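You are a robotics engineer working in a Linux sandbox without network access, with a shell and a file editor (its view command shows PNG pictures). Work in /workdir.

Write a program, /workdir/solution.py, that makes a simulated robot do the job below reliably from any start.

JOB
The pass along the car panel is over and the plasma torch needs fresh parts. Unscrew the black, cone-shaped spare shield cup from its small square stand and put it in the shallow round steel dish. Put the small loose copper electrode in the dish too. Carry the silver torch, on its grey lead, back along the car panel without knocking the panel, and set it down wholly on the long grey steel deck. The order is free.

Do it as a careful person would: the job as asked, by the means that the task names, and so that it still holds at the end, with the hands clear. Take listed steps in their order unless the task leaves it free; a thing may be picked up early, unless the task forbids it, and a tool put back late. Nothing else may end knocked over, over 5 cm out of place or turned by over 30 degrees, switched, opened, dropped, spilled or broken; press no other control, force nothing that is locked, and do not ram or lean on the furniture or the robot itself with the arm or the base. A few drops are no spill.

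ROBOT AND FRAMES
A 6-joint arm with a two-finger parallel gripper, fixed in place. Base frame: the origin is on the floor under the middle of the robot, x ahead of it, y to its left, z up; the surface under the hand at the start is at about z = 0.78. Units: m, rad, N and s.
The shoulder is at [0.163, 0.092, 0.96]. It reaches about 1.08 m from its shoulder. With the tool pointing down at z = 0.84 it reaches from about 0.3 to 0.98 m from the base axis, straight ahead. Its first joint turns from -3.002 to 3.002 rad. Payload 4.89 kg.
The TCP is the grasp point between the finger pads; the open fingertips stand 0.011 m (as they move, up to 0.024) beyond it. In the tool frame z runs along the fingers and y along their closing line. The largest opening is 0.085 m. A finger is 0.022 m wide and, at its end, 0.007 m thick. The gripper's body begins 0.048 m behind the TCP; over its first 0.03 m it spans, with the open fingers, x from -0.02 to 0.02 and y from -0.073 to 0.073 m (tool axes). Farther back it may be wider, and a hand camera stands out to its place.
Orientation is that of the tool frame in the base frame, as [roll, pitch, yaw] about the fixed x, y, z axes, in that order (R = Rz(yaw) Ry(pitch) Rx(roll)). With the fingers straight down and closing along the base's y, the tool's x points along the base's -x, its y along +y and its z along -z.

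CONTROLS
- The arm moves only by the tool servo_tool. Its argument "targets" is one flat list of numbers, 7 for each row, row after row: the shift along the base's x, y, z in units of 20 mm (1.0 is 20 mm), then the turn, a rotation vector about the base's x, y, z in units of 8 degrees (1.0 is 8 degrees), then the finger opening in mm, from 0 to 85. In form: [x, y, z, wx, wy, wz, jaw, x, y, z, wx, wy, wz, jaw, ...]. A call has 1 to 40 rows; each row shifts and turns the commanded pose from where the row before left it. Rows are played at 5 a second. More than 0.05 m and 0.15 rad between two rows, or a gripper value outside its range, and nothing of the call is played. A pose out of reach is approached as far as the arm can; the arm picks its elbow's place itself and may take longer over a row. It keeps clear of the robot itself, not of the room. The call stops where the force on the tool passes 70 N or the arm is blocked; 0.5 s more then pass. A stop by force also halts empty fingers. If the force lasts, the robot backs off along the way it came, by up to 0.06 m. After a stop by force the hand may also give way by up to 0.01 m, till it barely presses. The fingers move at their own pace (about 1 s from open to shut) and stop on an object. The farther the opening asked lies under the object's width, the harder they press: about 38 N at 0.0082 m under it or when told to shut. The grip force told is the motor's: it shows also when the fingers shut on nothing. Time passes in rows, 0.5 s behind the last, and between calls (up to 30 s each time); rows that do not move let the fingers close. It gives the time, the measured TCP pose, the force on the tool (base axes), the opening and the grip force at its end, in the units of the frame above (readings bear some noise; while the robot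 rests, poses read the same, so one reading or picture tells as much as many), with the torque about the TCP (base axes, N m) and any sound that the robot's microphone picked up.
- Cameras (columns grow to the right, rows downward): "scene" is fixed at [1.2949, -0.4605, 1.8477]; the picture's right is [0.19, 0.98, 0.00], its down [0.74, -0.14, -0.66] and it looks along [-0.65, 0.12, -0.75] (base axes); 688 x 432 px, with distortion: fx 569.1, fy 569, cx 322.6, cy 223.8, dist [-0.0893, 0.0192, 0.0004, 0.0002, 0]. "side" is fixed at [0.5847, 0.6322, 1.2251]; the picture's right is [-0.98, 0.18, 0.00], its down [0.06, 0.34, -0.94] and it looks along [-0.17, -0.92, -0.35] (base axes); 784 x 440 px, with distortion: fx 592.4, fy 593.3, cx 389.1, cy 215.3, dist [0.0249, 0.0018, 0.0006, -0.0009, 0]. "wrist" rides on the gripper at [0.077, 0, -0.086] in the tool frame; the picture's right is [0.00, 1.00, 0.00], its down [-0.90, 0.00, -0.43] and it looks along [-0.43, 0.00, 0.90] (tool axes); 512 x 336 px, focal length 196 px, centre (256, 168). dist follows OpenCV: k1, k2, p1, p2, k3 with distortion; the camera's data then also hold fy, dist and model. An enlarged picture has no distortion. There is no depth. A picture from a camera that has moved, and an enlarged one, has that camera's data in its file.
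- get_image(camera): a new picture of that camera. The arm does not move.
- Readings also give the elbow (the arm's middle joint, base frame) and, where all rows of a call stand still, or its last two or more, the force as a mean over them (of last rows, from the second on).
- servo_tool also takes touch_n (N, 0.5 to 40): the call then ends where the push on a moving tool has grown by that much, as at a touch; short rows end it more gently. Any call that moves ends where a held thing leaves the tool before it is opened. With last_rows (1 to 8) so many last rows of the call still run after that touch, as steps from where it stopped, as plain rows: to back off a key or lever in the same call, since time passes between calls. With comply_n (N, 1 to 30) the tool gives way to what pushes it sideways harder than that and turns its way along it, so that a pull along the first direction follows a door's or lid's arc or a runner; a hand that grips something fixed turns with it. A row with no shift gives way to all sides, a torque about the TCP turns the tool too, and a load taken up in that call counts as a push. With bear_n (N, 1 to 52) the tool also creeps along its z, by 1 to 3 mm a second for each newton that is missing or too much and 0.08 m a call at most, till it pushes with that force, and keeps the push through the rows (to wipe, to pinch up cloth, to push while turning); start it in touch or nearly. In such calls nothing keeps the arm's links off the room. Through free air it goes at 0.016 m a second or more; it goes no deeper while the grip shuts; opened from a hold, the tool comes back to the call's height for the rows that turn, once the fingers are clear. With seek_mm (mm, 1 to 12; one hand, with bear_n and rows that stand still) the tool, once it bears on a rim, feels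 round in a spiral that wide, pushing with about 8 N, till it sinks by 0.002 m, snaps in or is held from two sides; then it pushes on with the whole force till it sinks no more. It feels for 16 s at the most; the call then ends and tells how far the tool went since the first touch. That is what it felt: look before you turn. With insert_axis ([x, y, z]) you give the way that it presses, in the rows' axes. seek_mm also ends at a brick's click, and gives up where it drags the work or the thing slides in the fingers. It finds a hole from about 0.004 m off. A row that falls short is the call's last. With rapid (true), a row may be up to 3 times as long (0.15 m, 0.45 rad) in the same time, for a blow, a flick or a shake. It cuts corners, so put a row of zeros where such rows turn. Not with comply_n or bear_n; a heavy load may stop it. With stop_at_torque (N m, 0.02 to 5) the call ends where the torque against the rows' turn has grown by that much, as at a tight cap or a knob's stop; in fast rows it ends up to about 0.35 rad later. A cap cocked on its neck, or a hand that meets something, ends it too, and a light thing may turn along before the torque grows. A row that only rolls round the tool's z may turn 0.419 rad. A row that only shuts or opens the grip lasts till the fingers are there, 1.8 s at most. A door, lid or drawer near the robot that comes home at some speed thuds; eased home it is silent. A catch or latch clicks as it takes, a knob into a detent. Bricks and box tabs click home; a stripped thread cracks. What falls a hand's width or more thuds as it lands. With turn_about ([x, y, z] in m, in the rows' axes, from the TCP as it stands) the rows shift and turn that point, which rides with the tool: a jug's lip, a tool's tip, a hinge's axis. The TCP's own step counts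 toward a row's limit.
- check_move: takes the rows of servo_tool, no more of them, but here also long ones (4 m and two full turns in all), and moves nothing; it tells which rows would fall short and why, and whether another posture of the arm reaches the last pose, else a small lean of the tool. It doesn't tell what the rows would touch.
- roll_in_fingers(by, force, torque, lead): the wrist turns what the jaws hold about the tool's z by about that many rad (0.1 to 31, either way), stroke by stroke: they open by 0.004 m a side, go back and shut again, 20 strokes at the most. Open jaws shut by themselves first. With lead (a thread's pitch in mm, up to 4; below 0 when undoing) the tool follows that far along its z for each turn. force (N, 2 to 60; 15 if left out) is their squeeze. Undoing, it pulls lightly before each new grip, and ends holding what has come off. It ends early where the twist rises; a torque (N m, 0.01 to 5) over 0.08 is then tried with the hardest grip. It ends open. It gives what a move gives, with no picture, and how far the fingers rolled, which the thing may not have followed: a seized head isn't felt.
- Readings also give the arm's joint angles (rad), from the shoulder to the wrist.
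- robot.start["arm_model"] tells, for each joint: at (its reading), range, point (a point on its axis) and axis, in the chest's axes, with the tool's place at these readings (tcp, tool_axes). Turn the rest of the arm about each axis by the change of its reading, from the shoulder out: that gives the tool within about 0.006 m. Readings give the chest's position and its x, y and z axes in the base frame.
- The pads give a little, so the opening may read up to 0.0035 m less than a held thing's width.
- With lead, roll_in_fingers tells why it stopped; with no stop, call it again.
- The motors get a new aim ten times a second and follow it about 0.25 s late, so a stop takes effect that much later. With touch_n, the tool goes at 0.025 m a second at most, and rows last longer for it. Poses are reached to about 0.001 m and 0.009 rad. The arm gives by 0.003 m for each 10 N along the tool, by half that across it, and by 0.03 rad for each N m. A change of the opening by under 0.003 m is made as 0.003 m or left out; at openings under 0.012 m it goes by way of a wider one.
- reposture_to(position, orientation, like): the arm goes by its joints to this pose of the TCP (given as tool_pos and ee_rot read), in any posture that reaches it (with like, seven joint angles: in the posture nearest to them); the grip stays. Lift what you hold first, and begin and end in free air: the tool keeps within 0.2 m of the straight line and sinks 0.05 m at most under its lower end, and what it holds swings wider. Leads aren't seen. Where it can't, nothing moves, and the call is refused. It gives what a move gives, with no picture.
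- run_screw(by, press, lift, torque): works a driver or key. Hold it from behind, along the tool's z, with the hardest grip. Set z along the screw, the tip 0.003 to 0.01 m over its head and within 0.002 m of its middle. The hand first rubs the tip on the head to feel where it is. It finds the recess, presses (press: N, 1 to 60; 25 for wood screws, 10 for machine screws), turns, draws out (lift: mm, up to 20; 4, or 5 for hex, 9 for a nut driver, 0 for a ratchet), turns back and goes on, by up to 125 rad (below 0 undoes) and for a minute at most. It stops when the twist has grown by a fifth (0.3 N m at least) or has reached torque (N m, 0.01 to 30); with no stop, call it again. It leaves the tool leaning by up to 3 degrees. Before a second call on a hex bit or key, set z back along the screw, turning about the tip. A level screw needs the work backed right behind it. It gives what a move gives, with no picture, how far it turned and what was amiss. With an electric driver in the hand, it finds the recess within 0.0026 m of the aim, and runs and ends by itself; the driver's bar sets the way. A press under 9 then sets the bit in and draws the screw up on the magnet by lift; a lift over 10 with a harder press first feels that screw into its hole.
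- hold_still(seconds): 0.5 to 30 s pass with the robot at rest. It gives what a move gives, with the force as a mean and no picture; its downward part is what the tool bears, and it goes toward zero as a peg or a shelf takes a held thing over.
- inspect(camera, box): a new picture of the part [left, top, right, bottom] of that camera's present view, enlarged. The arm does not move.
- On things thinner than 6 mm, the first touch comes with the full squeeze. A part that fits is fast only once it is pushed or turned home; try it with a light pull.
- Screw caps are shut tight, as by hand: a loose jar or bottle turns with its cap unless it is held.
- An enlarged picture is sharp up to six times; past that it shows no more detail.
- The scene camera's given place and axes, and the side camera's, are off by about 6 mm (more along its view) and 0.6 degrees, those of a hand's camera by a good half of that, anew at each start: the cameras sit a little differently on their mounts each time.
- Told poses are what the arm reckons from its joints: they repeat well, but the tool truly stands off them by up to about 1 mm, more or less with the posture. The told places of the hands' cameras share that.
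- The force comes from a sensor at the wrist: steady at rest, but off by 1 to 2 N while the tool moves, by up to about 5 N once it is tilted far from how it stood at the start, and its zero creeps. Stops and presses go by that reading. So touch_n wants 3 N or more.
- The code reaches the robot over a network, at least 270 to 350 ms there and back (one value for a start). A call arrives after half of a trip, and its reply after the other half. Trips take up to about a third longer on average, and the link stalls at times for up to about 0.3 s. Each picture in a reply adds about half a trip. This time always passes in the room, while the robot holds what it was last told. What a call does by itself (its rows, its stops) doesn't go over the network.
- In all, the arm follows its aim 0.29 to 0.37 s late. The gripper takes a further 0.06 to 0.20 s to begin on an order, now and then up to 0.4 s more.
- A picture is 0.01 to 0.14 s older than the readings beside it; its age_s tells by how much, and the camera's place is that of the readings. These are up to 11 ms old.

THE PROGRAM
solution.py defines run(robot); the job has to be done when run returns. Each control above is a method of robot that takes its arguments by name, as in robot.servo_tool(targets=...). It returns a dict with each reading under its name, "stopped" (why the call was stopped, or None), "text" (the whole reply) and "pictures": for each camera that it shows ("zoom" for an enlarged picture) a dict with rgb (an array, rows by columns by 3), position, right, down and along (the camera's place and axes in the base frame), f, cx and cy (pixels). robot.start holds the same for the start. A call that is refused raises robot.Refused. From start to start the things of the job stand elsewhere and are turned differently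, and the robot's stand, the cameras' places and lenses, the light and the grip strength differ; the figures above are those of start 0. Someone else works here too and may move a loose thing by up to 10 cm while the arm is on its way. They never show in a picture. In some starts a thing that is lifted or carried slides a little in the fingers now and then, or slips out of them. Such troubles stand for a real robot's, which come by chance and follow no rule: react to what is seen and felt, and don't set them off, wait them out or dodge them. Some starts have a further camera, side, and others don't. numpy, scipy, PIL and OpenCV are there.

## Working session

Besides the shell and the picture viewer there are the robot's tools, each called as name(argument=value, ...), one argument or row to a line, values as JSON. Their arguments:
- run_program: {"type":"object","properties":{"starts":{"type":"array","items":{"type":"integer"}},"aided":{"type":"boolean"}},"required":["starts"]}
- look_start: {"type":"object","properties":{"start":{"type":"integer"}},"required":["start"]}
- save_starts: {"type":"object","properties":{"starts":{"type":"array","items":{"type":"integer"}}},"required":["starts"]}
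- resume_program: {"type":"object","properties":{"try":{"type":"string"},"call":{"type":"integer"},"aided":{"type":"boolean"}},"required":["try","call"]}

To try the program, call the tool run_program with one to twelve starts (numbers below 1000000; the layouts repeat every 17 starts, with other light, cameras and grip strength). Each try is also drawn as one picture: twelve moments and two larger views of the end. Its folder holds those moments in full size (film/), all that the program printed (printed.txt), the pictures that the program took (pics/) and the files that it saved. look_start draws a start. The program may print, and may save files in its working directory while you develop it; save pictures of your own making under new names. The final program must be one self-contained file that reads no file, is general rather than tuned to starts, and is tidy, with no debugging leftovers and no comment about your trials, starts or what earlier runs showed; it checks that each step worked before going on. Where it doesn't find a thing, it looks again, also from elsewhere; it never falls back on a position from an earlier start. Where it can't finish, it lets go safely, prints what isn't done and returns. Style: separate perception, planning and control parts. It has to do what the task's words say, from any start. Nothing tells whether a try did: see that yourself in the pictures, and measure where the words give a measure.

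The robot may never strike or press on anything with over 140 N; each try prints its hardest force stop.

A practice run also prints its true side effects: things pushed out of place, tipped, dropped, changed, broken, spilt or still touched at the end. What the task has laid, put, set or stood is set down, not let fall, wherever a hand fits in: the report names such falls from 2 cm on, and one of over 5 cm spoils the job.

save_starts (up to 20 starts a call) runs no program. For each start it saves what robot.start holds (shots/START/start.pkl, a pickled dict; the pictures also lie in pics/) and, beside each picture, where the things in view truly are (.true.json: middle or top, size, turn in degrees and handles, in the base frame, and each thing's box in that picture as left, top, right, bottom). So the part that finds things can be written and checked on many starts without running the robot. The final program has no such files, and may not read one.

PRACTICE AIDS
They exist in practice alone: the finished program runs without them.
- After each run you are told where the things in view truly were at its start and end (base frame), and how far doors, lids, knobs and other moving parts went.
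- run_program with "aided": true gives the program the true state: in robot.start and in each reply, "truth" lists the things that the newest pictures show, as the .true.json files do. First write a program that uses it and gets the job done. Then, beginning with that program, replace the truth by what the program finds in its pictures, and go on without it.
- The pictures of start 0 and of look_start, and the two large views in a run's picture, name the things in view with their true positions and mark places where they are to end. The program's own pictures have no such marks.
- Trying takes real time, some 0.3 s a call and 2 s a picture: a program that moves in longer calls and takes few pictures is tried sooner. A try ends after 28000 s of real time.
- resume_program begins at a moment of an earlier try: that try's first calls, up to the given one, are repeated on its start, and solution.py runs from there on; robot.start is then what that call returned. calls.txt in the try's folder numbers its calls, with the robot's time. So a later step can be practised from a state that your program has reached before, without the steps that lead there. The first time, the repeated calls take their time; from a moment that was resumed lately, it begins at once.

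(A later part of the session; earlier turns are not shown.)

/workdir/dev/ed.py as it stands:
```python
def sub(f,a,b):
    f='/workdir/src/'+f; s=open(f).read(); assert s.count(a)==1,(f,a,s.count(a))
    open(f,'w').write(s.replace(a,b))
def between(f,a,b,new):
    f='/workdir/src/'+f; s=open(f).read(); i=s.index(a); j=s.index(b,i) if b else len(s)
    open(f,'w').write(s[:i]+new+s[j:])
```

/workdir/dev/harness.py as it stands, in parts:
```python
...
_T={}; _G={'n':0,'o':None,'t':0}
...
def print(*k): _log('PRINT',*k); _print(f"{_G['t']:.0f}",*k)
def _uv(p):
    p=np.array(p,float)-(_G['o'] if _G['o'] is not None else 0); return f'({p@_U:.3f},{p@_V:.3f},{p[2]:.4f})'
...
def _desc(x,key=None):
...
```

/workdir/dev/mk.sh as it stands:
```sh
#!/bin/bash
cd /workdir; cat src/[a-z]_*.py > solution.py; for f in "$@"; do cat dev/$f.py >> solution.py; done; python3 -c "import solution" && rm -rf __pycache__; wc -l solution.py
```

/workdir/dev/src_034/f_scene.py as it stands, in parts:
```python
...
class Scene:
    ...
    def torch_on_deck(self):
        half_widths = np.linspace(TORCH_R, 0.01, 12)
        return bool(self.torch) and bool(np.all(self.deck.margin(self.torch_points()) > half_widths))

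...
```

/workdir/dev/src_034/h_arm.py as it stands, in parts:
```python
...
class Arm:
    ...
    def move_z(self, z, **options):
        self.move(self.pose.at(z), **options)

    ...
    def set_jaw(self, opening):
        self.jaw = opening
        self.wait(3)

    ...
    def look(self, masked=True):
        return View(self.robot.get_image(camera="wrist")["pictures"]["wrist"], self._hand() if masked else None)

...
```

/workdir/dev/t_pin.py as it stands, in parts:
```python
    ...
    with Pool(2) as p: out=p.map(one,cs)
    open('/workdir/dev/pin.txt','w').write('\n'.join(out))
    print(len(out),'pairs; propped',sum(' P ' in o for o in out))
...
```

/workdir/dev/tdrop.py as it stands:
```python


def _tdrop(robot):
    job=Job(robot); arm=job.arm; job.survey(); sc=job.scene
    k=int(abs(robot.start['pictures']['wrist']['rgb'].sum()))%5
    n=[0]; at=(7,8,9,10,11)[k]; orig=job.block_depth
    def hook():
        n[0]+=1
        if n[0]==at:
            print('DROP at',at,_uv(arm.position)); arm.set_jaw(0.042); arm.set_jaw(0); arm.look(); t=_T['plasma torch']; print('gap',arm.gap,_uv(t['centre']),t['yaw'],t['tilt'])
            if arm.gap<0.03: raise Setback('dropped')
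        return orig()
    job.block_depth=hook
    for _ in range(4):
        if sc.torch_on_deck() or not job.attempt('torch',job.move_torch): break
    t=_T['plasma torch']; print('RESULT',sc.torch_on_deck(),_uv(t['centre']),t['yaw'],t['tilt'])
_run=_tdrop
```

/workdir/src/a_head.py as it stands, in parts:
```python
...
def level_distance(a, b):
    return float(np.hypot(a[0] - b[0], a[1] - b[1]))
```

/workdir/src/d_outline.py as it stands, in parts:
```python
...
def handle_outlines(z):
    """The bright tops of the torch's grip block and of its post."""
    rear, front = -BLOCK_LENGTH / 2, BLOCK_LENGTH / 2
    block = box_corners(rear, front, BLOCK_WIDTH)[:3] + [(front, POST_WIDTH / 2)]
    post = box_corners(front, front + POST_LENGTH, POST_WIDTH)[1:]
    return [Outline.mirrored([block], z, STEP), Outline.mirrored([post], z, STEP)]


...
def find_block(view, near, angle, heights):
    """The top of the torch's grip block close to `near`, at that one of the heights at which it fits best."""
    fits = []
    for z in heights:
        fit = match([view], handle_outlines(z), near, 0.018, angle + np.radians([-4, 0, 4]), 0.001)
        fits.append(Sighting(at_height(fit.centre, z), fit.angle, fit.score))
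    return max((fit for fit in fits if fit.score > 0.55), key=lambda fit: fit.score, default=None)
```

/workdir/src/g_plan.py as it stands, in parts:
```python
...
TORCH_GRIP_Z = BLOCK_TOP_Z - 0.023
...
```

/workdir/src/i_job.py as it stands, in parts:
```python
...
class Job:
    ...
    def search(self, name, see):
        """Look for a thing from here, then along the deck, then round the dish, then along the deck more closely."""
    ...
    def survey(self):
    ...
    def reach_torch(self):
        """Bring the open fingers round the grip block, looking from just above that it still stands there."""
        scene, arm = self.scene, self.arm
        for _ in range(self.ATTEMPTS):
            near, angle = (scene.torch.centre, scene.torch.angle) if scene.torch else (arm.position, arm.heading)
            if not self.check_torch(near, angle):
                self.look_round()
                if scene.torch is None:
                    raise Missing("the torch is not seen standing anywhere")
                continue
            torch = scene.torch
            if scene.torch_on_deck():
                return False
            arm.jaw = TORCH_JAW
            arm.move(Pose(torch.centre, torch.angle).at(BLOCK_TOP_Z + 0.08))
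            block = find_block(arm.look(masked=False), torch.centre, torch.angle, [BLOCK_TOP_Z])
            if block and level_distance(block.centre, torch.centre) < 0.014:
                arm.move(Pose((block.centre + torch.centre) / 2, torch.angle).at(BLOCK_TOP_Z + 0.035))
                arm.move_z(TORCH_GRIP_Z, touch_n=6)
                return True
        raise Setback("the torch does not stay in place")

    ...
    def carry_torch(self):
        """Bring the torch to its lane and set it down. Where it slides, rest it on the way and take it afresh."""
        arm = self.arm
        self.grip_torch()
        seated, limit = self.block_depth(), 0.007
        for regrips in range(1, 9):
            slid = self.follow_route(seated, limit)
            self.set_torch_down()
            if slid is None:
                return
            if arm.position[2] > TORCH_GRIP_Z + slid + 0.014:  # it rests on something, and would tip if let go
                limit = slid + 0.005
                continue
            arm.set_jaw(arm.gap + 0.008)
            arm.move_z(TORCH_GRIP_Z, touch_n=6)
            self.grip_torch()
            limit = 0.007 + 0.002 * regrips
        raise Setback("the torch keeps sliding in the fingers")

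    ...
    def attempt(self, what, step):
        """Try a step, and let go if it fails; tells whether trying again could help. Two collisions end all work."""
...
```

run_program(
  starts=[4,6,7,10,21,23,24,27,2012,74],
  aided=true,
)

```text
start 4: the program ran to its end; ended at 185 s after 80 calls; force stops 0; side effects: none; picture: runs/047_start4/film.png
truly, at the start (base frame, m): left cup stand middle [0.682, -0.095, 0.797], turned 135.0 degrees; spare shield cup middle [0.682, -0.095, 0.84], turned 135.0 degrees; steel parts dish middle [0.689, 0.067, 0.801], turned 135.0 degrees; spare electrode middle [0.763, -0.059, 0.785], turned 28.0 degrees; plasma torch middle [0.262, -0.671, 0.871], turned 133.0 degrees; steel deck top [1.103, -0.537, 0.78], turned 135.0 degrees; near right strap nut middle [0.562, -0.5, 0.812], turned 135.0 degrees; near right strap middle [0.589, -0.501, 0.805], turned to -0.0 degrees (shut 0.0, open 50.0); shield cup middle [0.344, -0.594, 0.809], turned 133.0 degrees
truly, at the end (base frame, m): left cup stand middle [0.682, -0.095, 0.797], turned 135.0 degrees; spare shield cup middle [0.682, -0.095, 0.84], turned 135.0 degrees; steel parts dish middle [0.689, 0.067, 0.801], turned 135.0 degrees; spare electrode middle [0.763, -0.059, 0.785], turned 28.0 degrees; plasma torch middle [0.797, -0.255, 0.872], turned 122.0 degrees; steel deck top [1.103, -0.537, 0.78], turned 135.0 degrees; shield cup middle [0.894, -0.196, 0.81], turned 122.0 degrees; near right strap middle [0.589, -0.501, 0.805], turned to -0.0 degrees (shut 0.0, open 50.0)
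truly, parts that move: near right strap turns from 0 (shut) to 50 (open) degrees: -0 at the start, -0 to -0 on the way, -0 at the end
131 DROP at 11 (0.411,0.098,0.9721)
135 gap 0.0359 (0.415,0.117,0.8710) 125.0 90
184 RESULT True (0.434,0.173,0.8720) 122.0 90

start 6: the program ran to its end; ended at 191 s after 80 calls; force stops 0; side effects: none; picture: runs/047_start6/film.png
truly, at the start (base frame, m): left cup stand middle [0.646, -0.132, 0.797], turned 135.0 degrees; spare shield cup middle [0.646, -0.132, 0.84], turned 135.0 degrees; steel parts dish middle [0.75, -0.026, 0.801], turned -51.0 degrees; spare electrode middle [0.706, 0.174, 0.785], turned 0.0 degrees; plasma torch middle [0.298, -0.636, 0.871], turned 133.0 degrees; steel deck top [1.138, -0.502, 0.78], turned 135.0 degrees; tape measure middle [0.592, 0.105, 0.813], turned -145.0 degrees
truly, at the end (base frame, m): left cup stand middle [0.646, -0.132, 0.797], turned 135.0 degrees; spare shield cup middle [0.646, -0.132, 0.84], turned 135.0 degrees; steel parts dish middle [0.75, -0.026, 0.801], turned -51.0 degrees; spare electrode middle [0.706, 0.174, 0.785], turned 0.0 degrees; plasma torch middle [0.835, -0.225, 0.872], turned 121.0 degrees; steel deck top [1.138, -0.502, 0.78], turned 135.0 degrees; shield cup middle [0.932, -0.168, 0.81], turned 121.0 degrees; near right strap middle [0.625, -0.466, 0.805], turned to -0.0 degrees (shut 0.0, open 50.0); near right strap nut middle [0.598, -0.465, 0.812], turned 135.0 degrees
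truly, parts that move: near right strap turns from 0 (shut) to 50 (open) degrees: -0 at the start, -0 to -0 on the way, -0 at the end
136 DROP at 11 (0.415,0.094,0.9728)
141 gap 0.036 (0.420,0.114,0.8710) 124.0 90
190 RESULT True (0.439,0.171,0.8720) 121.0 90

start 7: the program ran to its end; ended at 192 s after 83 calls; force stops 0; side effects: none; picture: runs/047_start7/film.png
truly, at the start (base frame, m): left cup stand middle [0.528, -0.18, 0.797], turned 135.0 degrees; spare shield cup middle [0.528, -0.18, 0.84], turned 135.0 degrees; steel parts dish middle [0.702, 0.053, 0.801], turned 33.0 degrees; spare electrode middle [0.608, -0.149, 0.785], turned 49.0 degrees; plasma torch middle [0.227, -0.636, 0.871], turned 133.0 degrees; tape measure middle [0.474, 0.057, 0.813], turned -145.0 degrees
truly, at the end (base frame, m): left cup stand middle [0.528, -0.18, 0.797], turned 135.0 degrees; spare shield cup middle [0.528, -0.18, 0.84], turned 135.0 degrees; steel parts dish middle [0.702, 0.053, 0.801], turned 33.0 degrees; spare electrode middle [0.608, -0.149, 0.785], turned 49.0 degrees; plasma torch middle [0.761, -0.23, 0.872], turned 121.0 degrees; steel deck top [1.068, -0.502, 0.78], turned 135.0 degrees; shield cup middle [0.859, -0.174, 0.81], turned 121.0 degrees; near right strap middle [0.554, -0.466, 0.805], turned to -0.0 degrees (shut 0.0, open 50.0); near right strap nut middle [0.527, -0.465, 0.812], turned 135.0 degrees
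truly, parts that move: near right strap turns from 0 (shut) to 50 (open) degrees: -0 at the start, -0 to -0 on the way, -0 at the end
133 DROP at 11 (0.416,0.092,0.9751)
137 gap 0.0368 (0.423,0.112,0.8720) 122.0 90
191 RESULT True (0.441,0.165,0.8720) 121.0 90

start 10: the program ran to its end; ended at 182 s after 79 calls; force stops 0; side effects: none; picture: runs/047_start10/film.png
truly, at the start (base frame, m): left cup stand middle [0.574, -0.133, 0.797], turned 135.0 degrees; spare shield cup middle [0.574, -0.133, 0.84], turned 135.0 degrees; steel parts dish middle [0.581, 0.03, 0.801], turned 135.0 degrees; spare electrode middle [0.774, 0.048, 0.785], turned 163.0 degrees; plasma torch middle [0.227, -0.636, 0.871], turned 133.0 degrees; steel deck top [1.068, -0.502, 0.78], turned 135.0 degrees; shield cup middle [0.309, -0.558, 0.809], turned 133.0 degrees; near right strap nut middle [0.527, -0.465, 0.812], turned 135.0 degrees; near right strap middle [0.554, -0.466, 0.805], turned to -0.0 degrees (shut 0.0, open 50.0)
truly, at the end (base frame, m): left cup stand middle [0.574, -0.133, 0.797], turned 135.0 degrees; spare shield cup middle [0.574, -0.133, 0.84], turned 135.0 degrees; steel parts dish middle [0.581, 0.03, 0.801], turned 135.0 degrees; spare electrode middle [0.774, 0.048, 0.785], turned 163.0 degrees; plasma torch middle [0.769, -0.221, 0.872], turned 122.0 degrees; steel deck top [1.068, -0.502, 0.78], turned 135.0 degrees; shield cup middle [0.866, -0.164, 0.81], turned 122.0 degrees; near right strap middle [0.554, -0.466, 0.805], turned to -0.0 degrees (shut 0.0, open 50.0)
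truly, parts that move: near right strap turns from 0 (shut) to 50 (open) degrees: -0 at the start, -0 to -0 on the way, -0 at the end
126 DROP at 10 (0.392,0.035,0.9732)
130 gap 0.0358 (0.395,0.055,0.8710) 127.0 90
181 RESULT True (0.440,0.177,0.8720) 122.0 90

start 21: the program ran to its end; ended at 184 s after 80 calls; force stops 0; side effects: none; picture: runs/047_start21/film.png
truly, at the start (base frame, m): left cup stand middle [0.682, -0.095, 0.797], turned 135.0 degrees; spare shield cup middle [0.682, -0.095, 0.84], turned 135.0 degrees; steel parts dish middle [0.689, 0.067, 0.801], turned 135.0 degrees; spare electrode middle [0.763, -0.059, 0.785], turned 28.0 degrees; plasma torch middle [0.262, -0.671, 0.871], turned 133.0 degrees; steel deck top [1.103, -0.537, 0.78], turned 135.0 degrees; tape measure middle [0.629, 0.142, 0.813], turned -145.0 degrees
truly, at the end (base frame, m): left cup stand middle [0.682, -0.095, 0.797], turned 135.0 degrees; spare shield cup middle [0.682, -0.095, 0.84], turned 135.0 degrees; steel parts dish middle [0.689, 0.067, 0.801], turned 135.0 degrees; spare electrode middle [0.763, -0.059, 0.785], turned 28.0 degrees; plasma torch middle [0.81, -0.252, 0.872], turned 121.0 degrees; steel deck top [1.103, -0.537, 0.78], turned 135.0 degrees; shield cup middle [0.907, -0.195, 0.81], turned 121.0 degrees; near right strap middle [0.589, -0.501, 0.805], turned to -0.0 degrees (shut 0.0, open 50.0)
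truly, parts that move: near right strap turns from 0 (shut) to 50 (open) degrees: -0 at the start, -0 to -0 on the way, -0 at the end
121 DROP at 9 (0.368,-0.033,0.9732)
125 gap 0.036 (0.372,-0.004,0.8710) 130.0 90
183 RESULT True (0.441,0.184,0.8720) 121.0 90

start 23: the program ran to its end; ended at 406 s after 182 calls; force stops 0; side effects: none; picture: runs/047_start23/film.png
truly, at the start (base frame, m): left cup stand middle [0.646, -0.132, 0.797], turned 135.0 degrees; spare shield cup middle [0.646, -0.132, 0.84], turned 135.0 degrees; steel parts dish middle [0.75, -0.026, 0.801], turned -51.0 degrees; spare electrode middle [0.706, 0.174, 0.785], turned 0.0 degrees; plasma torch middle [0.298, -0.636, 0.871], turned 133.0 degrees; steel deck top [1.138, -0.502, 0.78], turned 135.0 degrees; tape measure middle [0.592, 0.105, 0.813], turned -145.0 degrees
truly, at the end (base frame, m): left cup stand middle [0.646, -0.132, 0.797], turned 135.0 degrees; spare shield cup middle [0.646, -0.132, 0.84], turned 135.0 degrees; steel parts dish middle [0.75, -0.026, 0.801], turned -51.0 degrees; spare electrode middle [0.706, 0.174, 0.785], turned 0.0 degrees; plasma torch middle [0.709, -0.274, 0.872], turned 127.0 degrees; steel deck top [1.138, -0.502, 0.78], turned 135.0 degrees; shield cup middle [0.8, -0.208, 0.81], turned 127.0 degrees; near right strap nut middle [0.598, -0.465, 0.812], turned 135.0 degrees; near right strap middle [0.625, -0.466, 0.805], turned to -0.0 degrees (shut 0.0, open 50.0)
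truly, parts that move: near right strap turns from 0 (shut) to 50 (open) degrees: -0 at the start, -0 to -0 on the way, -0 at the end
130 DROP at 10 (0.381,0.024,0.9720)
134 gap 0.0363 (0.387,0.046,0.8720) 127.0 89
148 While trying to torch: the hand stopped in row 2: the force on the tool changed by as much as was asked; the commanded pose now lies on the row's line, as far along as the tool got.
232 While trying to torch: the torch does not stay in place.
316 While trying to torch: the torch does not stay in place.
398 While trying to torch: the torch does not stay in place.
406 RESULT False (0.385,0.047,0.8720) 127.0 90

start 24: the program ran to its end; ended at 180 s after 79 calls; force stops 0; side effects: none; picture: runs/047_start24/film.png
truly, at the start (base frame, m): left cup stand middle [0.528, -0.18, 0.797], turned 135.0 degrees; spare shield cup middle [0.528, -0.18, 0.84], turned 135.0 degrees; steel parts dish middle [0.702, 0.053, 0.801], turned 33.0 degrees; spare electrode middle [0.608, -0.149, 0.785], turned 49.0 degrees; plasma torch middle [0.227, -0.636, 0.871], turned 133.0 degrees; steel deck top [1.068, -0.502, 0.78], turned 135.0 degrees; near right strap nut middle [0.527, -0.465, 0.812], turned 135.0 degrees; near right strap middle [0.554, -0.466, 0.805], turned to -0.0 degrees (shut 0.0, open 50.0); shield cup middle [0.309, -0.558, 0.809], turned 133.0 degrees
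truly, at the end (base frame, m): left cup stand middle [0.528, -0.18, 0.797], turned 135.0 degrees; spare shield cup middle [0.528, -0.18, 0.84], turned 135.0 degrees; steel parts dish middle [0.702, 0.053, 0.801], turned 33.0 degrees; spare electrode middle [0.608, -0.149, 0.785], turned 49.0 degrees; plasma torch middle [0.784, -0.219, 0.872], turned 120.0 degrees; steel deck top [1.068, -0.502, 0.78], turned 135.0 degrees; shield cup middle [0.883, -0.164, 0.81], turned 120.0 degrees; near right strap middle [0.554, -0.466, 0.805], turned to -0.0 degrees (shut 0.0, open 50.0)
truly, parts that move: near right strap turns from 0 (shut) to 50 (open) degrees: -0 at the start, -0 to -0 on the way, -0 at the end
108 DROP at 7 (0.325,-0.161,0.9748)
112 gap 0.036 (0.326,-0.132,0.8710) 135.0 90
180 RESULT True (0.449,0.189,0.8720) 120.0 90

start 27: the program ran to its end; ended at 178 s after 80 calls; force stops 0; side effects: none; picture: runs/047_start27/film.png
truly, at the start (base frame, m): left cup stand middle [0.574, -0.133, 0.797], turned 135.0 degrees; spare shield cup middle [0.574, -0.133, 0.84], turned 135.0 degrees; steel parts dish middle [0.581, 0.03, 0.801], turned 135.0 degrees; spare electrode middle [0.774, 0.048, 0.785], turned 162.0 degrees; plasma torch middle [0.227, -0.636, 0.871], turned 133.0 degrees; steel deck top [1.068, -0.502, 0.78], turned 135.0 degrees; tape measure middle [0.521, 0.104, 0.813], turned -145.0 degrees
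truly, at the end (base frame, m): left cup stand middle [0.574, -0.133, 0.797], turned 135.0 degrees; spare shield cup middle [0.574, -0.133, 0.84], turned 135.0 degrees; steel parts dish middle [0.581, 0.03, 0.801], turned 135.0 degrees; spare electrode middle [0.774, 0.048, 0.785], turned 162.0 degrees; plasma torch middle [0.766, -0.224, 0.872], turned 121.0 degrees; steel deck top [1.068, -0.502, 0.78], turned 135.0 degrees; shield cup middle [0.864, -0.168, 0.81], turned 121.0 degrees; near right strap middle [0.554, -0.466, 0.805], turned to -0.0 degrees (shut 0.0, open 50.0)
truly, parts that move: near right strap turns from 0 (shut) to 50 (open) degrees: -0 at the start, -0 to -0 on the way, -0 at the end
128 DROP at 11 (0.415,0.099,0.9722)
132 gap 0.036 (0.421,0.119,0.8720) 124.0 90
178 RESULT True (0.440,0.173,0.8720) 121.0 90

start 2012: the program ran to its end; ended at 210 s after 96 calls; force stops 0; side effects: none; picture: runs/047_start2012/film.png
truly, at the start (base frame, m): left cup stand middle [0.646, -0.132, 0.797], turned 135.0 degrees; spare shield cup middle [0.646, -0.132, 0.84], turned 135.0 degrees; steel parts dish middle [0.75, -0.026, 0.801], turned -51.0 degrees; spare electrode middle [0.706, 0.174, 0.785], turned 0.0 degrees; plasma torch middle [0.298, -0.636, 0.871], turned 133.0 degrees; steel deck top [1.138, -0.502, 0.78], turned 135.0 degrees; near right strap nut middle [0.598, -0.465, 0.812], turned 135.0 degrees; near right strap middle [0.625, -0.466, 0.805], turned to -0.0 degrees (shut 0.0, open 50.0); tape measure middle [0.592, 0.105, 0.813], turned -145.0 degrees
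truly, at the end (base frame, m): left cup stand middle [0.646, -0.132, 0.797], turned 135.0 degrees; spare shield cup middle [0.646, -0.132, 0.84], turned 135.0 degrees; steel parts dish middle [0.75, -0.026, 0.801], turned -51.0 degrees; spare electrode middle [0.706, 0.174, 0.785], turned 0.0 degrees; plasma torch middle [0.825, -0.232, 0.872], turned 121.0 degrees; steel deck top [1.138, -0.502, 0.78], turned 135.0 degrees; shield cup middle [0.922, -0.175, 0.81], turned 121.0 degrees; near right strap middle [0.625, -0.466, 0.805], turned to -0.0 degrees (shut 0.0, open 50.0)
truly, parts that move: near right strap turns from 0 (shut) to 50 (open) degrees: -0 at the start, -0 to -0 on the way, -0 at the end
130 DROP at 9 (0.343,-0.101,0.9707)
133 gap 0.0363 (0.346,-0.078,0.8720) 131.0 90
210 RESULT True (0.437,0.159,0.8720) 121.0 90

start 74: the program ran to its end; ended at 179 s after 78 calls; force stops 0; side effects: none; picture: runs/047_start74/film.png
truly, at the start (base frame, m): left cup stand middle [0.646, -0.132, 0.797], turned 135.0 degrees; spare shield cup middle [0.646, -0.132, 0.84], turned 135.0 degrees; steel parts dish middle [0.75, -0.026, 0.801], turned -51.0 degrees; spare electrode middle [0.706, 0.174, 0.785], turned 0.0 degrees; plasma torch middle [0.298, -0.636, 0.871], turned 133.0 degrees; steel deck top [1.138, -0.502, 0.78], turned 135.0 degrees; tape measure middle [0.592, 0.105, 0.813], turned -145.0 degrees
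truly, at the end (base frame, m): left cup stand middle [0.646, -0.132, 0.797], turned 135.0 degrees; spare shield cup middle [0.646, -0.132, 0.84], turned 135.0 degrees; steel parts dish middle [0.75, -0.026, 0.801], turned -51.0 degrees; spare electrode middle [0.706, 0.174, 0.785], turned 0.0 degrees; plasma torch middle [0.839, -0.223, 0.872], turned 121.0 degrees; steel deck top [1.138, -0.502, 0.78], turned 135.0 degrees; shield cup middle [0.937, -0.167, 0.81], turned 121.0 degrees; near right strap middle [0.625, -0.466, 0.805], turned to -0.0 degrees (shut 0.0, open 50.0)
truly, parts that move: near right strap turns from 0 (shut) to 50 (open) degrees: -0 at the start, -0 to -0 on the way, -0 at the end
130 DROP at 11 (0.414,0.097,0.9752)
134 gap 0.0369 (0.421,0.116,0.8720) 123.0 90
178 RESULT True (0.441,0.175,0.8720) 121.0 90
```

```bash
cd /workdir && awk '$1>128 && $1<200' runs/047_start23/log.txt | cut -c1-230
```

```text
 129.8    . 3 {'touch_n': 25} (0.381,0.024,0.9720) h38 [-4.5, -1.5, -17.2] tz -0.04 gap 0.0356 32.0 
 129.8 PRINT DROP at 10 (0.381,0.024,0.9720)
 131.9    . 3  (0.381,0.025,0.9727) h38 [-0.17, -0.98, -4.13] tz -0.01 gap 0.0422 0.3 
 134.0    . 3  (0.381,0.025,0.9731) h38 [1.68, -0.83, 0.19] tz -0.24 gap 0.0363 30.1 
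 134.0    pic 23 get_image
 134.0 PRINT gap 0.0363 (0.387,0.046,0.8720) 127.0 89
 134.0    pic 24 get_image
 134.0   find_block (0.381,0.029,0.9531) a38 s0.82 err4.7 [true (0.387,0.046,0.8720) y127.0 t89] 1.2s
 134.0 set_torch_down
 138.1    . 15 {'touch_n': 10} (0.382,0.025,0.9727) h37 [2.3, -1.7, -0.6] tz -0.15 gap 0.036 29.9 ["stopped in row 4: the force on the tool changed by as much as was asked; the commanded pose now lies on the row's line, as far alo
 140.0    . 4  (0.381,0.025,0.9727) h37 [2.46, -1.8, -0.56] tz -0.12 gap 0.036 30.6 
 141.9    . 4  (0.381,0.025,0.9727) h37 [2.42, -1.73, -0.55] tz -0.1 gap 0.036 30.5 
 143.8    . 4  (0.381,0.025,0.9726) h38 [1.51, -1.04, -4.14] tz -0.06 gap 0.036 30.1 
 146.2    . 3  (0.382,0.025,0.9726) h38 [0.36, -0.16, -0.78] tz 0.01 gap 0.0436 0.1 
 148.4    . 2 {'touch_n': 6} (0.382,0.025,0.9539) h38 [0.3, -0.7, -1.1] tz -0.01 gap 0.0439 0.1 ["stopped in row 2: the force on the tool changed by as much as was asked; the commanded pose now lies on the row's line, as far alo"]
 148.4 PRINT While trying to torch: the hand stopped in row 2: the force on the tool changed by as much as was asked; the commanded pose now lies on the row's line, as far along as the tool got.
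 148.4 let_go
 150.2    . 4  (0.382,0.025,0.9541) h38 [0.23, -0.48, -1.01] tz 0.0 gap 0.0439 0.1 
 152.3    . 3  (0.381,0.025,0.9540) h38 [0.07, -0.21, -0.61] tz 0.01 gap 0.0601 0.0 
 154.3    . 4  (0.381,0.025,1.0143) h38 [0.0, -0.4, -0.4] tz -0.01 gap 0.0601 0.1 
 156.5    . 3  (0.381,0.025,1.0144) h38 [-0.03, -0.3, -0.62] tz -0.01 gap 0.0848 0.0 
 156.5 move_torch
 156.5 check_torch
 158.6    . 4  (0.381,0.025,1.1199) h38 [-0.4, -0.1, -0.9] tz -0.01 gap 0.0848 0.1 
 162.2    . 13  (0.390,0.095,1.1199) h128 [-0.6, -0.4, -0.8] tz 0.0 gap 0.0848 0.0 
 162.2    pic 25 get_image
 164.4    . 3  (0.381,0.026,1.1199) h128 [0.0, 0.1, 0.0] tz 0.01 gap 0.0848 0.0 
 164.4    pic 26 get_image
 164.4   find_torch (0.373,0.025,0.0000) a36 s0.51 err9.1 [true (0.385,0.047,0.8720) y127.0 t90] 2.8s
 171.5    . 13  (0.372,0.025,1.0420) h36 [-0.1, -0.5, -0.2] tz -0.01 gap 0.07 0.0 
 171.5    pic 27 get_image
 171.5   find_block (0.380,0.037,0.9620) a40 s0.63 err10.8 [true (0.385,0.047,0.8720) y127.0 t90] 0.0s
 171.5 check_torch
 173.9    . 3  (0.373,0.025,1.1201) h36 [-0.4, -0.1, -0.8] tz 0.01 gap 0.07 0.0 
 177.5    . 13  (0.384,0.094,1.1199) h126 [-0.7, 0.0, -0.1] tz -0.02 gap 0.07 0.0 
 177.5    pic 28 get_image
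 179.7    . 3  (0.372,0.025,1.1199) h126 [0.1, 0.1, 0.0] tz -0.01 gap 0.07 0.0 
 179.7    pic 29 get_image
 179.7   find_torch (0.371,0.026,0.0000) a35 s0.52 err10.4 [true (0.385,0.047,0.8720) y127.0 t90] 2.7s
 186.7    . 13  (0.371,0.026,1.0420) h35 [-0.2, 0.2, -0.2] tz 0.0 gap 0.07 0.1 
 186.7    pic 30 get_image
 186.7   find_block (0.380,0.037,0.9620) a39 s0.59 err10.8 [true (0.385,0.047,0.8720) y127.0 t90] 0.0s
 186.7 check_torch
 189.1    . 3  (0.371,0.026,1.1199) h35 [-0.4, 0.6, -0.9] tz -0.03 gap 0.07 0.1 
 192.7    . 13  (0.383,0.095,1.1201) h125 [-0.7, 0.0, -0.5] tz -0.01 gap 0.07 0.1 
 192.7    pic 31 get_image
 195.0    . 3  (0.371,0.027,1.1197) h125 [-0.4, 0.4, -0.3] tz -0.01 gap 0.07 0.0 
 195.0    pic 32 get_image
 195.0   find_torch (0.373,0.025,0.0000) a36 s0.53 err9.1 [true (0.385,0.047,0.8720) y127.0 t90] 2.7s
```

```bash
cd /workdir && cat > dev/t_e.py <<'E'
import re,glob,numpy as np
P=r'\(([-\d.]+),([-\d.]+),([-\d.]+)\)'
rows=[]
for f in sorted(glob.glob('runs/0[2-4]*/log.txt')):
    L=[l for l in open(f) if 'find_torch' in l or 'find_block' in l]
    for a,b in zip(L,L[1:]):
        if 'find_torch' in a and 'find_block' in b and 'true' in a:
            pa=re.findall(P,a); y=np.radians(float(re.search(r' y([-\d.]+)',a)[1])-135)
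            fw=np.array([-np.sin(y),np.cos(y)]); lf=np.array([-fw[1],fw[0]])
            t=np.array(pa[1],float)[:2]-0.021*fw; ea=np.array(pa[0],float)[:2]-t
            if 'None' in b: print(f,'block None'); continue
            eb=np.array(re.findall(P,b)[0],float)[:2]-t
            rows.append([ea@fw,ea@lf,eb@fw,eb@lf,np.linalg.norm(ea-eb),float(re.search(r' s([\d.]+)',b)[1])/1e3])
            if rows[-1][4]>0.011: print(f,np.round(np.array(rows[-1])*1e3,2))
            break
R=np.array(rows)*1e3; print(len(R)); print(R.mean(0).round(2),R.std(0).round(2),R.min(0).round(2),R.max(0).round(2))
E
python3 dev/t_e.py
```

```text
runs/047_start23/log.txt [-0.37 10.26  7.94  1.55 12.04  0.73]
56
[-0.92  1.34  0.88 -0.11  4.45  0.81] [2.6  2.93 2.62 2.17 3.05 0.06] [-6.19 -4.87 -6.09 -5.76  0.    0.65] [ 6.01 10.26  7.94  4.37 12.04  0.88]
```

```bash
cd /workdir && cat > /tmp/e2.py <<'E'
import sys; sys.path.insert(0,'/workdir/dev')
from ed import *
sub('d_outline.py','handle_outlines(z), near, 0.018,','handle_outlines(z), near, 0.022,')
sub('i_job.py','level_distance(block.centre, torch.centre) < 0.014','level_distance(block.centre, torch.centre) < 0.02')
sub('i_job.py','''            arm.set_jaw(arm.gap + 0.008)
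            arm.move_z(TORCH_GRIP_Z, touch_n=6)''','''            arm.set_jaw(arm.gap + 0.009)
            arm.move_z(TORCH_GRIP_Z, touch_n=15)''')
E
python3 /tmp/e2.py; python3 - <<'E'
s=open('/workdir/dev/tdrop.py').read()
s=s.replace("arm.set_jaw(0.042); arm.set_jaw(0); arm.look()","arm.set_jaw((0.042,0.075)[k2]); arm.set_jaw((0,0.075)[k2]); arm.look()").replace("    n=[0]; at","    k2=int(abs(robot.start['pictures']['scene']['rgb'].sum()))%3>0\n    n=[0]; at").replace("if arm.gap<0.03: raise","if arm.gap<0.03 or k2: raise").replace("'DROP at',at,","'DROP at',at,k2,")
open('/workdir/dev/tdrop.py','w').write(s)
E
dev/mk.sh harness tdrop
```

```text
1825 solution.py
```

run_program(
  starts=[23,38,40,41,44,55,57,58],
  aided=true,
)

```text
start 23: the program ran to its end; ended at 209 s after 90 calls; force stops 0; side effects: none; picture: runs/048_start23/film.png
truly, at the start (base frame, m): left cup stand middle [0.646, -0.132, 0.797], turned 135.0 degrees; spare shield cup middle [0.646, -0.132, 0.84], turned 135.0 degrees; steel parts dish middle [0.75, -0.026, 0.801], turned -51.0 degrees; spare electrode middle [0.706, 0.174, 0.785], turned 0.0 degrees; plasma torch middle [0.298, -0.636, 0.871], turned 133.0 degrees; steel deck top [1.138, -0.502, 0.78], turned 135.0 degrees; tape measure middle [0.592, 0.105, 0.813], turned -145.0 degrees
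truly, at the end (base frame, m): left cup stand middle [0.646, -0.132, 0.797], turned 135.0 degrees; spare shield cup middle [0.646, -0.132, 0.84], turned 135.0 degrees; steel parts dish middle [0.75, -0.026, 0.801], turned -51.0 degrees; spare electrode middle [0.706, 0.174, 0.785], turned 0.0 degrees; plasma torch middle [0.829, -0.218, 0.872], turned 122.0 degrees; steel deck top [1.138, -0.502, 0.78], turned 135.0 degrees; shield cup middle [0.926, -0.16, 0.81], turned 122.0 degrees; near right strap middle [0.625, -0.466, 0.805], turned to -0.0 degrees (shut 0.0, open 50.0); near right strap nut middle [0.598, -0.465, 0.812], turned 135.0 degrees
truly, parts that move: near right strap turns from 0 (shut) to 50 (open) degrees: -0 at the start, -0 to -0 on the way, -0 at the end
128 DROP at 10 True (0.382,0.025,0.9730)
132 gap 0.0752 (0.388,0.048,0.8720) 126.0 90
132 While trying to torch: dropped.
208 RESULT True (0.430,0.172,0.8720) 122.0 90

start 38: the program ran to its end; ended at 195 s after 88 calls; force stops 0; side effects: none; picture: runs/048_start38/film.png
truly, at the start (base frame, m): left cup stand middle [0.682, -0.095, 0.797], turned 135.0 degrees; spare shield cup middle [0.682, -0.095, 0.84], turned 135.0 degrees; steel parts dish middle [0.689, 0.067, 0.801], turned 135.0 degrees; spare electrode middle [0.763, -0.059, 0.785], turned 28.0 degrees; plasma torch middle [0.262, -0.671, 0.871], turned 133.0 degrees; steel deck top [1.103, -0.537, 0.78], turned 135.0 degrees; tape measure middle [0.629, 0.142, 0.813], turned -145.0 degrees
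truly, at the end (base frame, m): left cup stand middle [0.682, -0.095, 0.797], turned 135.0 degrees; spare shield cup middle [0.682, -0.095, 0.84], turned 135.0 degrees; steel parts dish middle [0.689, 0.067, 0.801], turned 135.0 degrees; spare electrode middle [0.763, -0.059, 0.785], turned 28.0 degrees; plasma torch middle [0.806, -0.261, 0.872], turned 121.0 degrees; steel deck top [1.103, -0.537, 0.78], turned 135.0 degrees; shield cup middle [0.904, -0.205, 0.81], turned 121.0 degrees; near right strap middle [0.589, -0.501, 0.805], turned to -0.0 degrees (shut 0.0, open 50.0)
truly, parts that move: near right strap turns from 0 (shut) to 50 (open) degrees: -0 at the start, -0 to -0 on the way, -0 at the end
113 DROP at 8 True (0.345,-0.102,0.9730)
117 gap 0.0752 (0.351,-0.075,0.8710) 132.0 90
117 While trying to torch: dropped.
194 RESULT True (0.445,0.175,0.8720) 121.0 90

start 40: the program ran to its end; ended at 197 s after 88 calls; force stops 0; side effects: none; picture: runs/048_start40/film.png
truly, at the start (base frame, m): left cup stand middle [0.646, -0.132, 0.797], turned 135.0 degrees; spare shield cup middle [0.646, -0.132, 0.84], turned 135.0 degrees; steel parts dish middle [0.75, -0.026, 0.801], turned -51.0 degrees; spare electrode middle [0.706, 0.174, 0.785], turned 0.0 degrees; plasma torch middle [0.298, -0.636, 0.871], turned 133.0 degrees; steel deck top [1.138, -0.502, 0.78], turned 135.0 degrees; tape measure middle [0.592, 0.105, 0.813], turned -145.0 degrees
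truly, at the end (base frame, m): left cup stand middle [0.646, -0.132, 0.797], turned 135.0 degrees; spare shield cup middle [0.646, -0.132, 0.84], turned 135.0 degrees; steel parts dish middle [0.75, -0.026, 0.801], turned -51.0 degrees; spare electrode middle [0.706, 0.174, 0.785], turned 0.0 degrees; plasma torch middle [0.836, -0.225, 0.872], turned 121.0 degrees; steel deck top [1.138, -0.502, 0.78], turned 135.0 degrees; shield cup middle [0.933, -0.168, 0.81], turned 121.0 degrees; near right strap middle [0.625, -0.466, 0.805], turned to -0.0 degrees (shut 0.0, open 50.0); near right strap nut middle [0.598, -0.465, 0.812], turned 135.0 degrees
truly, parts that move: near right strap turns from 0 (shut) to 50 (open) degrees: -0 at the start, -0 to -0 on the way, -0 at the end
108 DROP at 7 True (0.316,-0.173,0.9727)
111 gap 0.0752 (0.324,-0.144,0.8720) 133.0 90
111 While trying to torch: dropped.
196 RESULT True (0.440,0.172,0.8720) 121.0 90

start 41: the program ran to its end; ended at 182 s after 79 calls; force stops 0; side effects: none; picture: runs/048_start41/film.png
truly, at the start (base frame, m): left cup stand middle [0.528, -0.18, 0.797], turned 135.0 degrees; spare shield cup middle [0.528, -0.18, 0.84], turned 135.0 degrees; steel parts dish middle [0.702, 0.053, 0.801], turned 33.0 degrees; spare electrode middle [0.608, -0.149, 0.785], turned 49.0 degrees; plasma torch middle [0.227, -0.636, 0.871], turned 133.0 degrees; steel deck top [1.068, -0.502, 0.78], turned 135.0 degrees; tape measure middle [0.474, 0.057, 0.813], turned -145.0 degrees
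truly, at the end (base frame, m): left cup stand middle [0.528, -0.18, 0.797], turned 135.0 degrees; spare shield cup middle [0.528, -0.18, 0.84], turned 135.0 degrees; steel parts dish middle [0.702, 0.053, 0.801], turned 33.0 degrees; spare electrode middle [0.608, -0.149, 0.785], turned 49.0 degrees; plasma torch middle [0.764, -0.221, 0.872], turned 122.0 degrees; steel deck top [1.068, -0.502, 0.78], turned 135.0 degrees; shield cup middle [0.861, -0.164, 0.81], turned 122.0 degrees; near right strap middle [0.554, -0.466, 0.805], turned to -0.0 degrees (shut 0.0, open 50.0)
truly, parts that move: near right strap turns from 0 (shut) to 50 (open) degrees: -0 at the start, -0 to -0 on the way, -0 at the end
126 DROP at 10 False (0.388,0.032,0.9725)
130 gap 0.036 (0.392,0.052,0.8710) 127.0 90
181 RESULT True (0.436,0.174,0.8720) 122.0 90

start 44: the program ran to its end; ended at 192 s after 86 calls; force stops 0; side effects: none; picture: runs/048_start44/film.png
truly, at the start (base frame, m): left cup stand middle [0.574, -0.133, 0.797], turned 135.0 degrees; spare shield cup middle [0.574, -0.133, 0.84], turned 135.0 degrees; steel parts dish middle [0.581, 0.03, 0.801], turned 135.0 degrees; spare electrode middle [0.774, 0.048, 0.785], turned 162.0 degrees; plasma torch middle [0.227, -0.636, 0.871], turned 133.0 degrees; steel deck top [1.068, -0.502, 0.78], turned 135.0 degrees; near right strap nut middle [0.527, -0.465, 0.812], turned 135.0 degrees; near right strap middle [0.554, -0.466, 0.805], turned to -0.0 degrees (shut 0.0, open 50.0)
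truly, at the end (base frame, m): left cup stand middle [0.574, -0.133, 0.797], turned 135.0 degrees; spare shield cup middle [0.574, -0.133, 0.84], turned 135.0 degrees; steel parts dish middle [0.581, 0.03, 0.801], turned 135.0 degrees; spare electrode middle [0.774, 0.048, 0.785], turned 162.0 degrees; plasma torch middle [0.768, -0.214, 0.872], turned 122.0 degrees; steel deck top [1.068, -0.502, 0.78], turned 135.0 degrees; shield cup middle [0.865, -0.156, 0.81], turned 122.0 degrees; near right strap middle [0.554, -0.466, 0.805], turned to -0.0 degrees (shut 0.0, open 50.0)
truly, parts that move: near right strap turns from 0 (shut) to 50 (open) degrees: -0 at the start, -0 to -0 on the way, -0 at the end
117 DROP at 9 True (0.363,-0.030,0.9731)
121 gap 0.0751 (0.370,-0.000,0.8710) 130.0 90
121 While trying to torch: dropped.
192 RESULT True (0.434,0.181,0.8720) 122.0 90

start 55: the program ran to its end; ended at 177 s after 78 calls; force stops 0; side effects: none; picture: runs/048_start55/film.png
truly, at the start (base frame, m): left cup stand middle [0.682, -0.095, 0.797], turned 135.0 degrees; spare shield cup middle [0.682, -0.095, 0.84], turned 135.0 degrees; steel parts dish middle [0.689, 0.067, 0.801], turned 135.0 degrees; spare electrode middle [0.763, -0.059, 0.785], turned 28.0 degrees; plasma torch middle [0.262, -0.671, 0.871], turned 133.0 degrees; steel deck top [1.103, -0.537, 0.78], turned 135.0 degrees; shield cup middle [0.344, -0.594, 0.809], turned 133.0 degrees; near right strap nut middle [0.562, -0.5, 0.812], turned 135.0 degrees; near right strap middle [0.589, -0.501, 0.805], turned to -0.0 degrees (shut 0.0, open 50.0)
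truly, at the end (base frame, m): left cup stand middle [0.682, -0.095, 0.797], turned 135.0 degrees; spare shield cup middle [0.682, -0.095, 0.84], turned 135.0 degrees; steel parts dish middle [0.689, 0.067, 0.801], turned 135.0 degrees; spare electrode middle [0.763, -0.059, 0.785], turned 28.0 degrees; plasma torch middle [0.802, -0.254, 0.872], turned 122.0 degrees; steel deck top [1.103, -0.537, 0.78], turned 135.0 degrees; shield cup middle [0.899, -0.197, 0.81], turned 122.0 degrees; near right strap middle [0.589, -0.501, 0.805], turned to -0.0 degrees (shut 0.0, open 50.0); near right strap nut middle [0.562, -0.5, 0.812], turned 135.0 degrees
truly, parts that move: near right strap turns from 0 (shut) to 50 (open) degrees: -0 at the start, -0 to -0 on the way, -0 at the end
105 DROP at 7 False (0.315,-0.174,0.9725)
109 gap 0.0365 (0.320,-0.146,0.8720) 134.0 89
177 RESULT True (0.437,0.177,0.8720) 122.0 90

start 57: the program ran to its end; ended at 207 s after 88 calls; force stops 0; side effects: none; picture: runs/048_start57/film.png
truly, at the start (base frame, m): left cup stand middle [0.646, -0.132, 0.797], turned 135.0 degrees; spare shield cup middle [0.646, -0.132, 0.84], turned 135.0 degrees; steel parts dish middle [0.75, -0.026, 0.801], turned -51.0 degrees; spare electrode middle [0.706, 0.174, 0.785], turned 0.0 degrees; plasma torch middle [0.298, -0.636, 0.871], turned 133.0 degrees; steel deck top [1.138, -0.502, 0.78], turned 135.0 degrees; tape measure middle [0.592, 0.105, 0.813], turned -145.0 degrees
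truly, at the end (base frame, m): left cup stand middle [0.646, -0.132, 0.797], turned 135.0 degrees; spare shield cup middle [0.646, -0.132, 0.84], turned 135.0 degrees; steel parts dish middle [0.75, -0.026, 0.801], turned -51.0 degrees; spare electrode middle [0.706, 0.174, 0.785], turned 0.0 degrees; plasma torch middle [0.845, -0.217, 0.872], turned 121.0 degrees; steel deck top [1.138, -0.502, 0.78], turned 135.0 degrees; shield cup middle [0.942, -0.16, 0.81], turned 121.0 degrees; near right strap middle [0.625, -0.466, 0.805], turned to -0.0 degrees (shut 0.0, open 50.0)
truly, parts that move: near right strap turns from 0 (shut) to 50 (open) degrees: -0 at the start, -0 to -0 on the way, -0 at the end
119 DROP at 8 True (0.344,-0.095,0.9773)
123 gap 0.0752 (0.350,-0.071,0.8710) 133.0 90
123 While trying to torch: dropped.
206 RESULT True (0.441,0.184,0.8720) 121.0 90

start 58: the program ran to its end; ended at 201 s after 91 calls; force stops 0; side effects: none; picture: runs/048_start58/film.png
truly, at the start (base frame, m): left cup stand middle [0.528, -0.18, 0.797], turned 135.0 degrees; spare shield cup middle [0.528, -0.18, 0.84], turned 135.0 degrees; steel parts dish middle [0.702, 0.053, 0.801], turned 33.0 degrees; spare electrode middle [0.608, -0.149, 0.785], turned 49.0 degrees; plasma torch middle [0.227, -0.636, 0.871], turned 133.0 degrees; steel deck top [1.068, -0.502, 0.78], turned 135.0 degrees; tape measure middle [0.474, 0.057, 0.813], turned -145.0 degrees
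truly, at the end (base frame, m): left cup stand middle [0.528, -0.18, 0.797], turned 135.0 degrees; spare shield cup middle [0.528, -0.18, 0.84], turned 135.0 degrees; steel parts dish middle [0.702, 0.053, 0.801], turned 33.0 degrees; spare electrode middle [0.608, -0.149, 0.785], turned 49.0 degrees; plasma torch middle [0.776, -0.217, 0.872], turned 121.0 degrees; steel deck top [1.068, -0.502, 0.78], turned 135.0 degrees; shield cup middle [0.874, -0.16, 0.81], turned 121.0 degrees; near right strap middle [0.554, -0.466, 0.805], turned to -0.0 degrees (shut 0.0, open 50.0)
truly, parts that move: near right strap turns from 0 (shut) to 50 (open) degrees: -0 at the start, -0 to -0 on the way, -0 at the end
136 DROP at 10 False (0.368,-0.030,0.9729)
139 gap 0.0359 (0.371,-0.006,0.8710) 130.0 90
201 RESULT True (0.442,0.185,0.8720) 121.0 90
```

```bash
cd /workdir && cat > dev/lane.py <<'E'


def _lane(robot):
    job=Job(robot); arm=job.arm; job.survey(); sc=job.scene
    k=int(abs(robot.start['pictures']['wrist']['rgb'].sum()))%4
    u=(0.36,0.38,0.40,0.43)[k]; ob=sc.obstacles
    sc.obstacles=lambda *w: np.vstack([ob(*w),[[*(_G['o']+u*_U+0.28*_V)[:2],0.076,0.82]]])
    for _ in range(3):
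        if sc.torch_on_deck() or not job.attempt('torch',job.move_torch): break
    t=_T['plasma torch']; print('RESULT',u,_desc(job.route.poses[-1]),sc.torch_on_deck(),_uv(t['centre']),t['yaw'],t['tilt'])
_run=_lane
E
dev/mk.sh harness lane
```

```text
1818 solution.py
```

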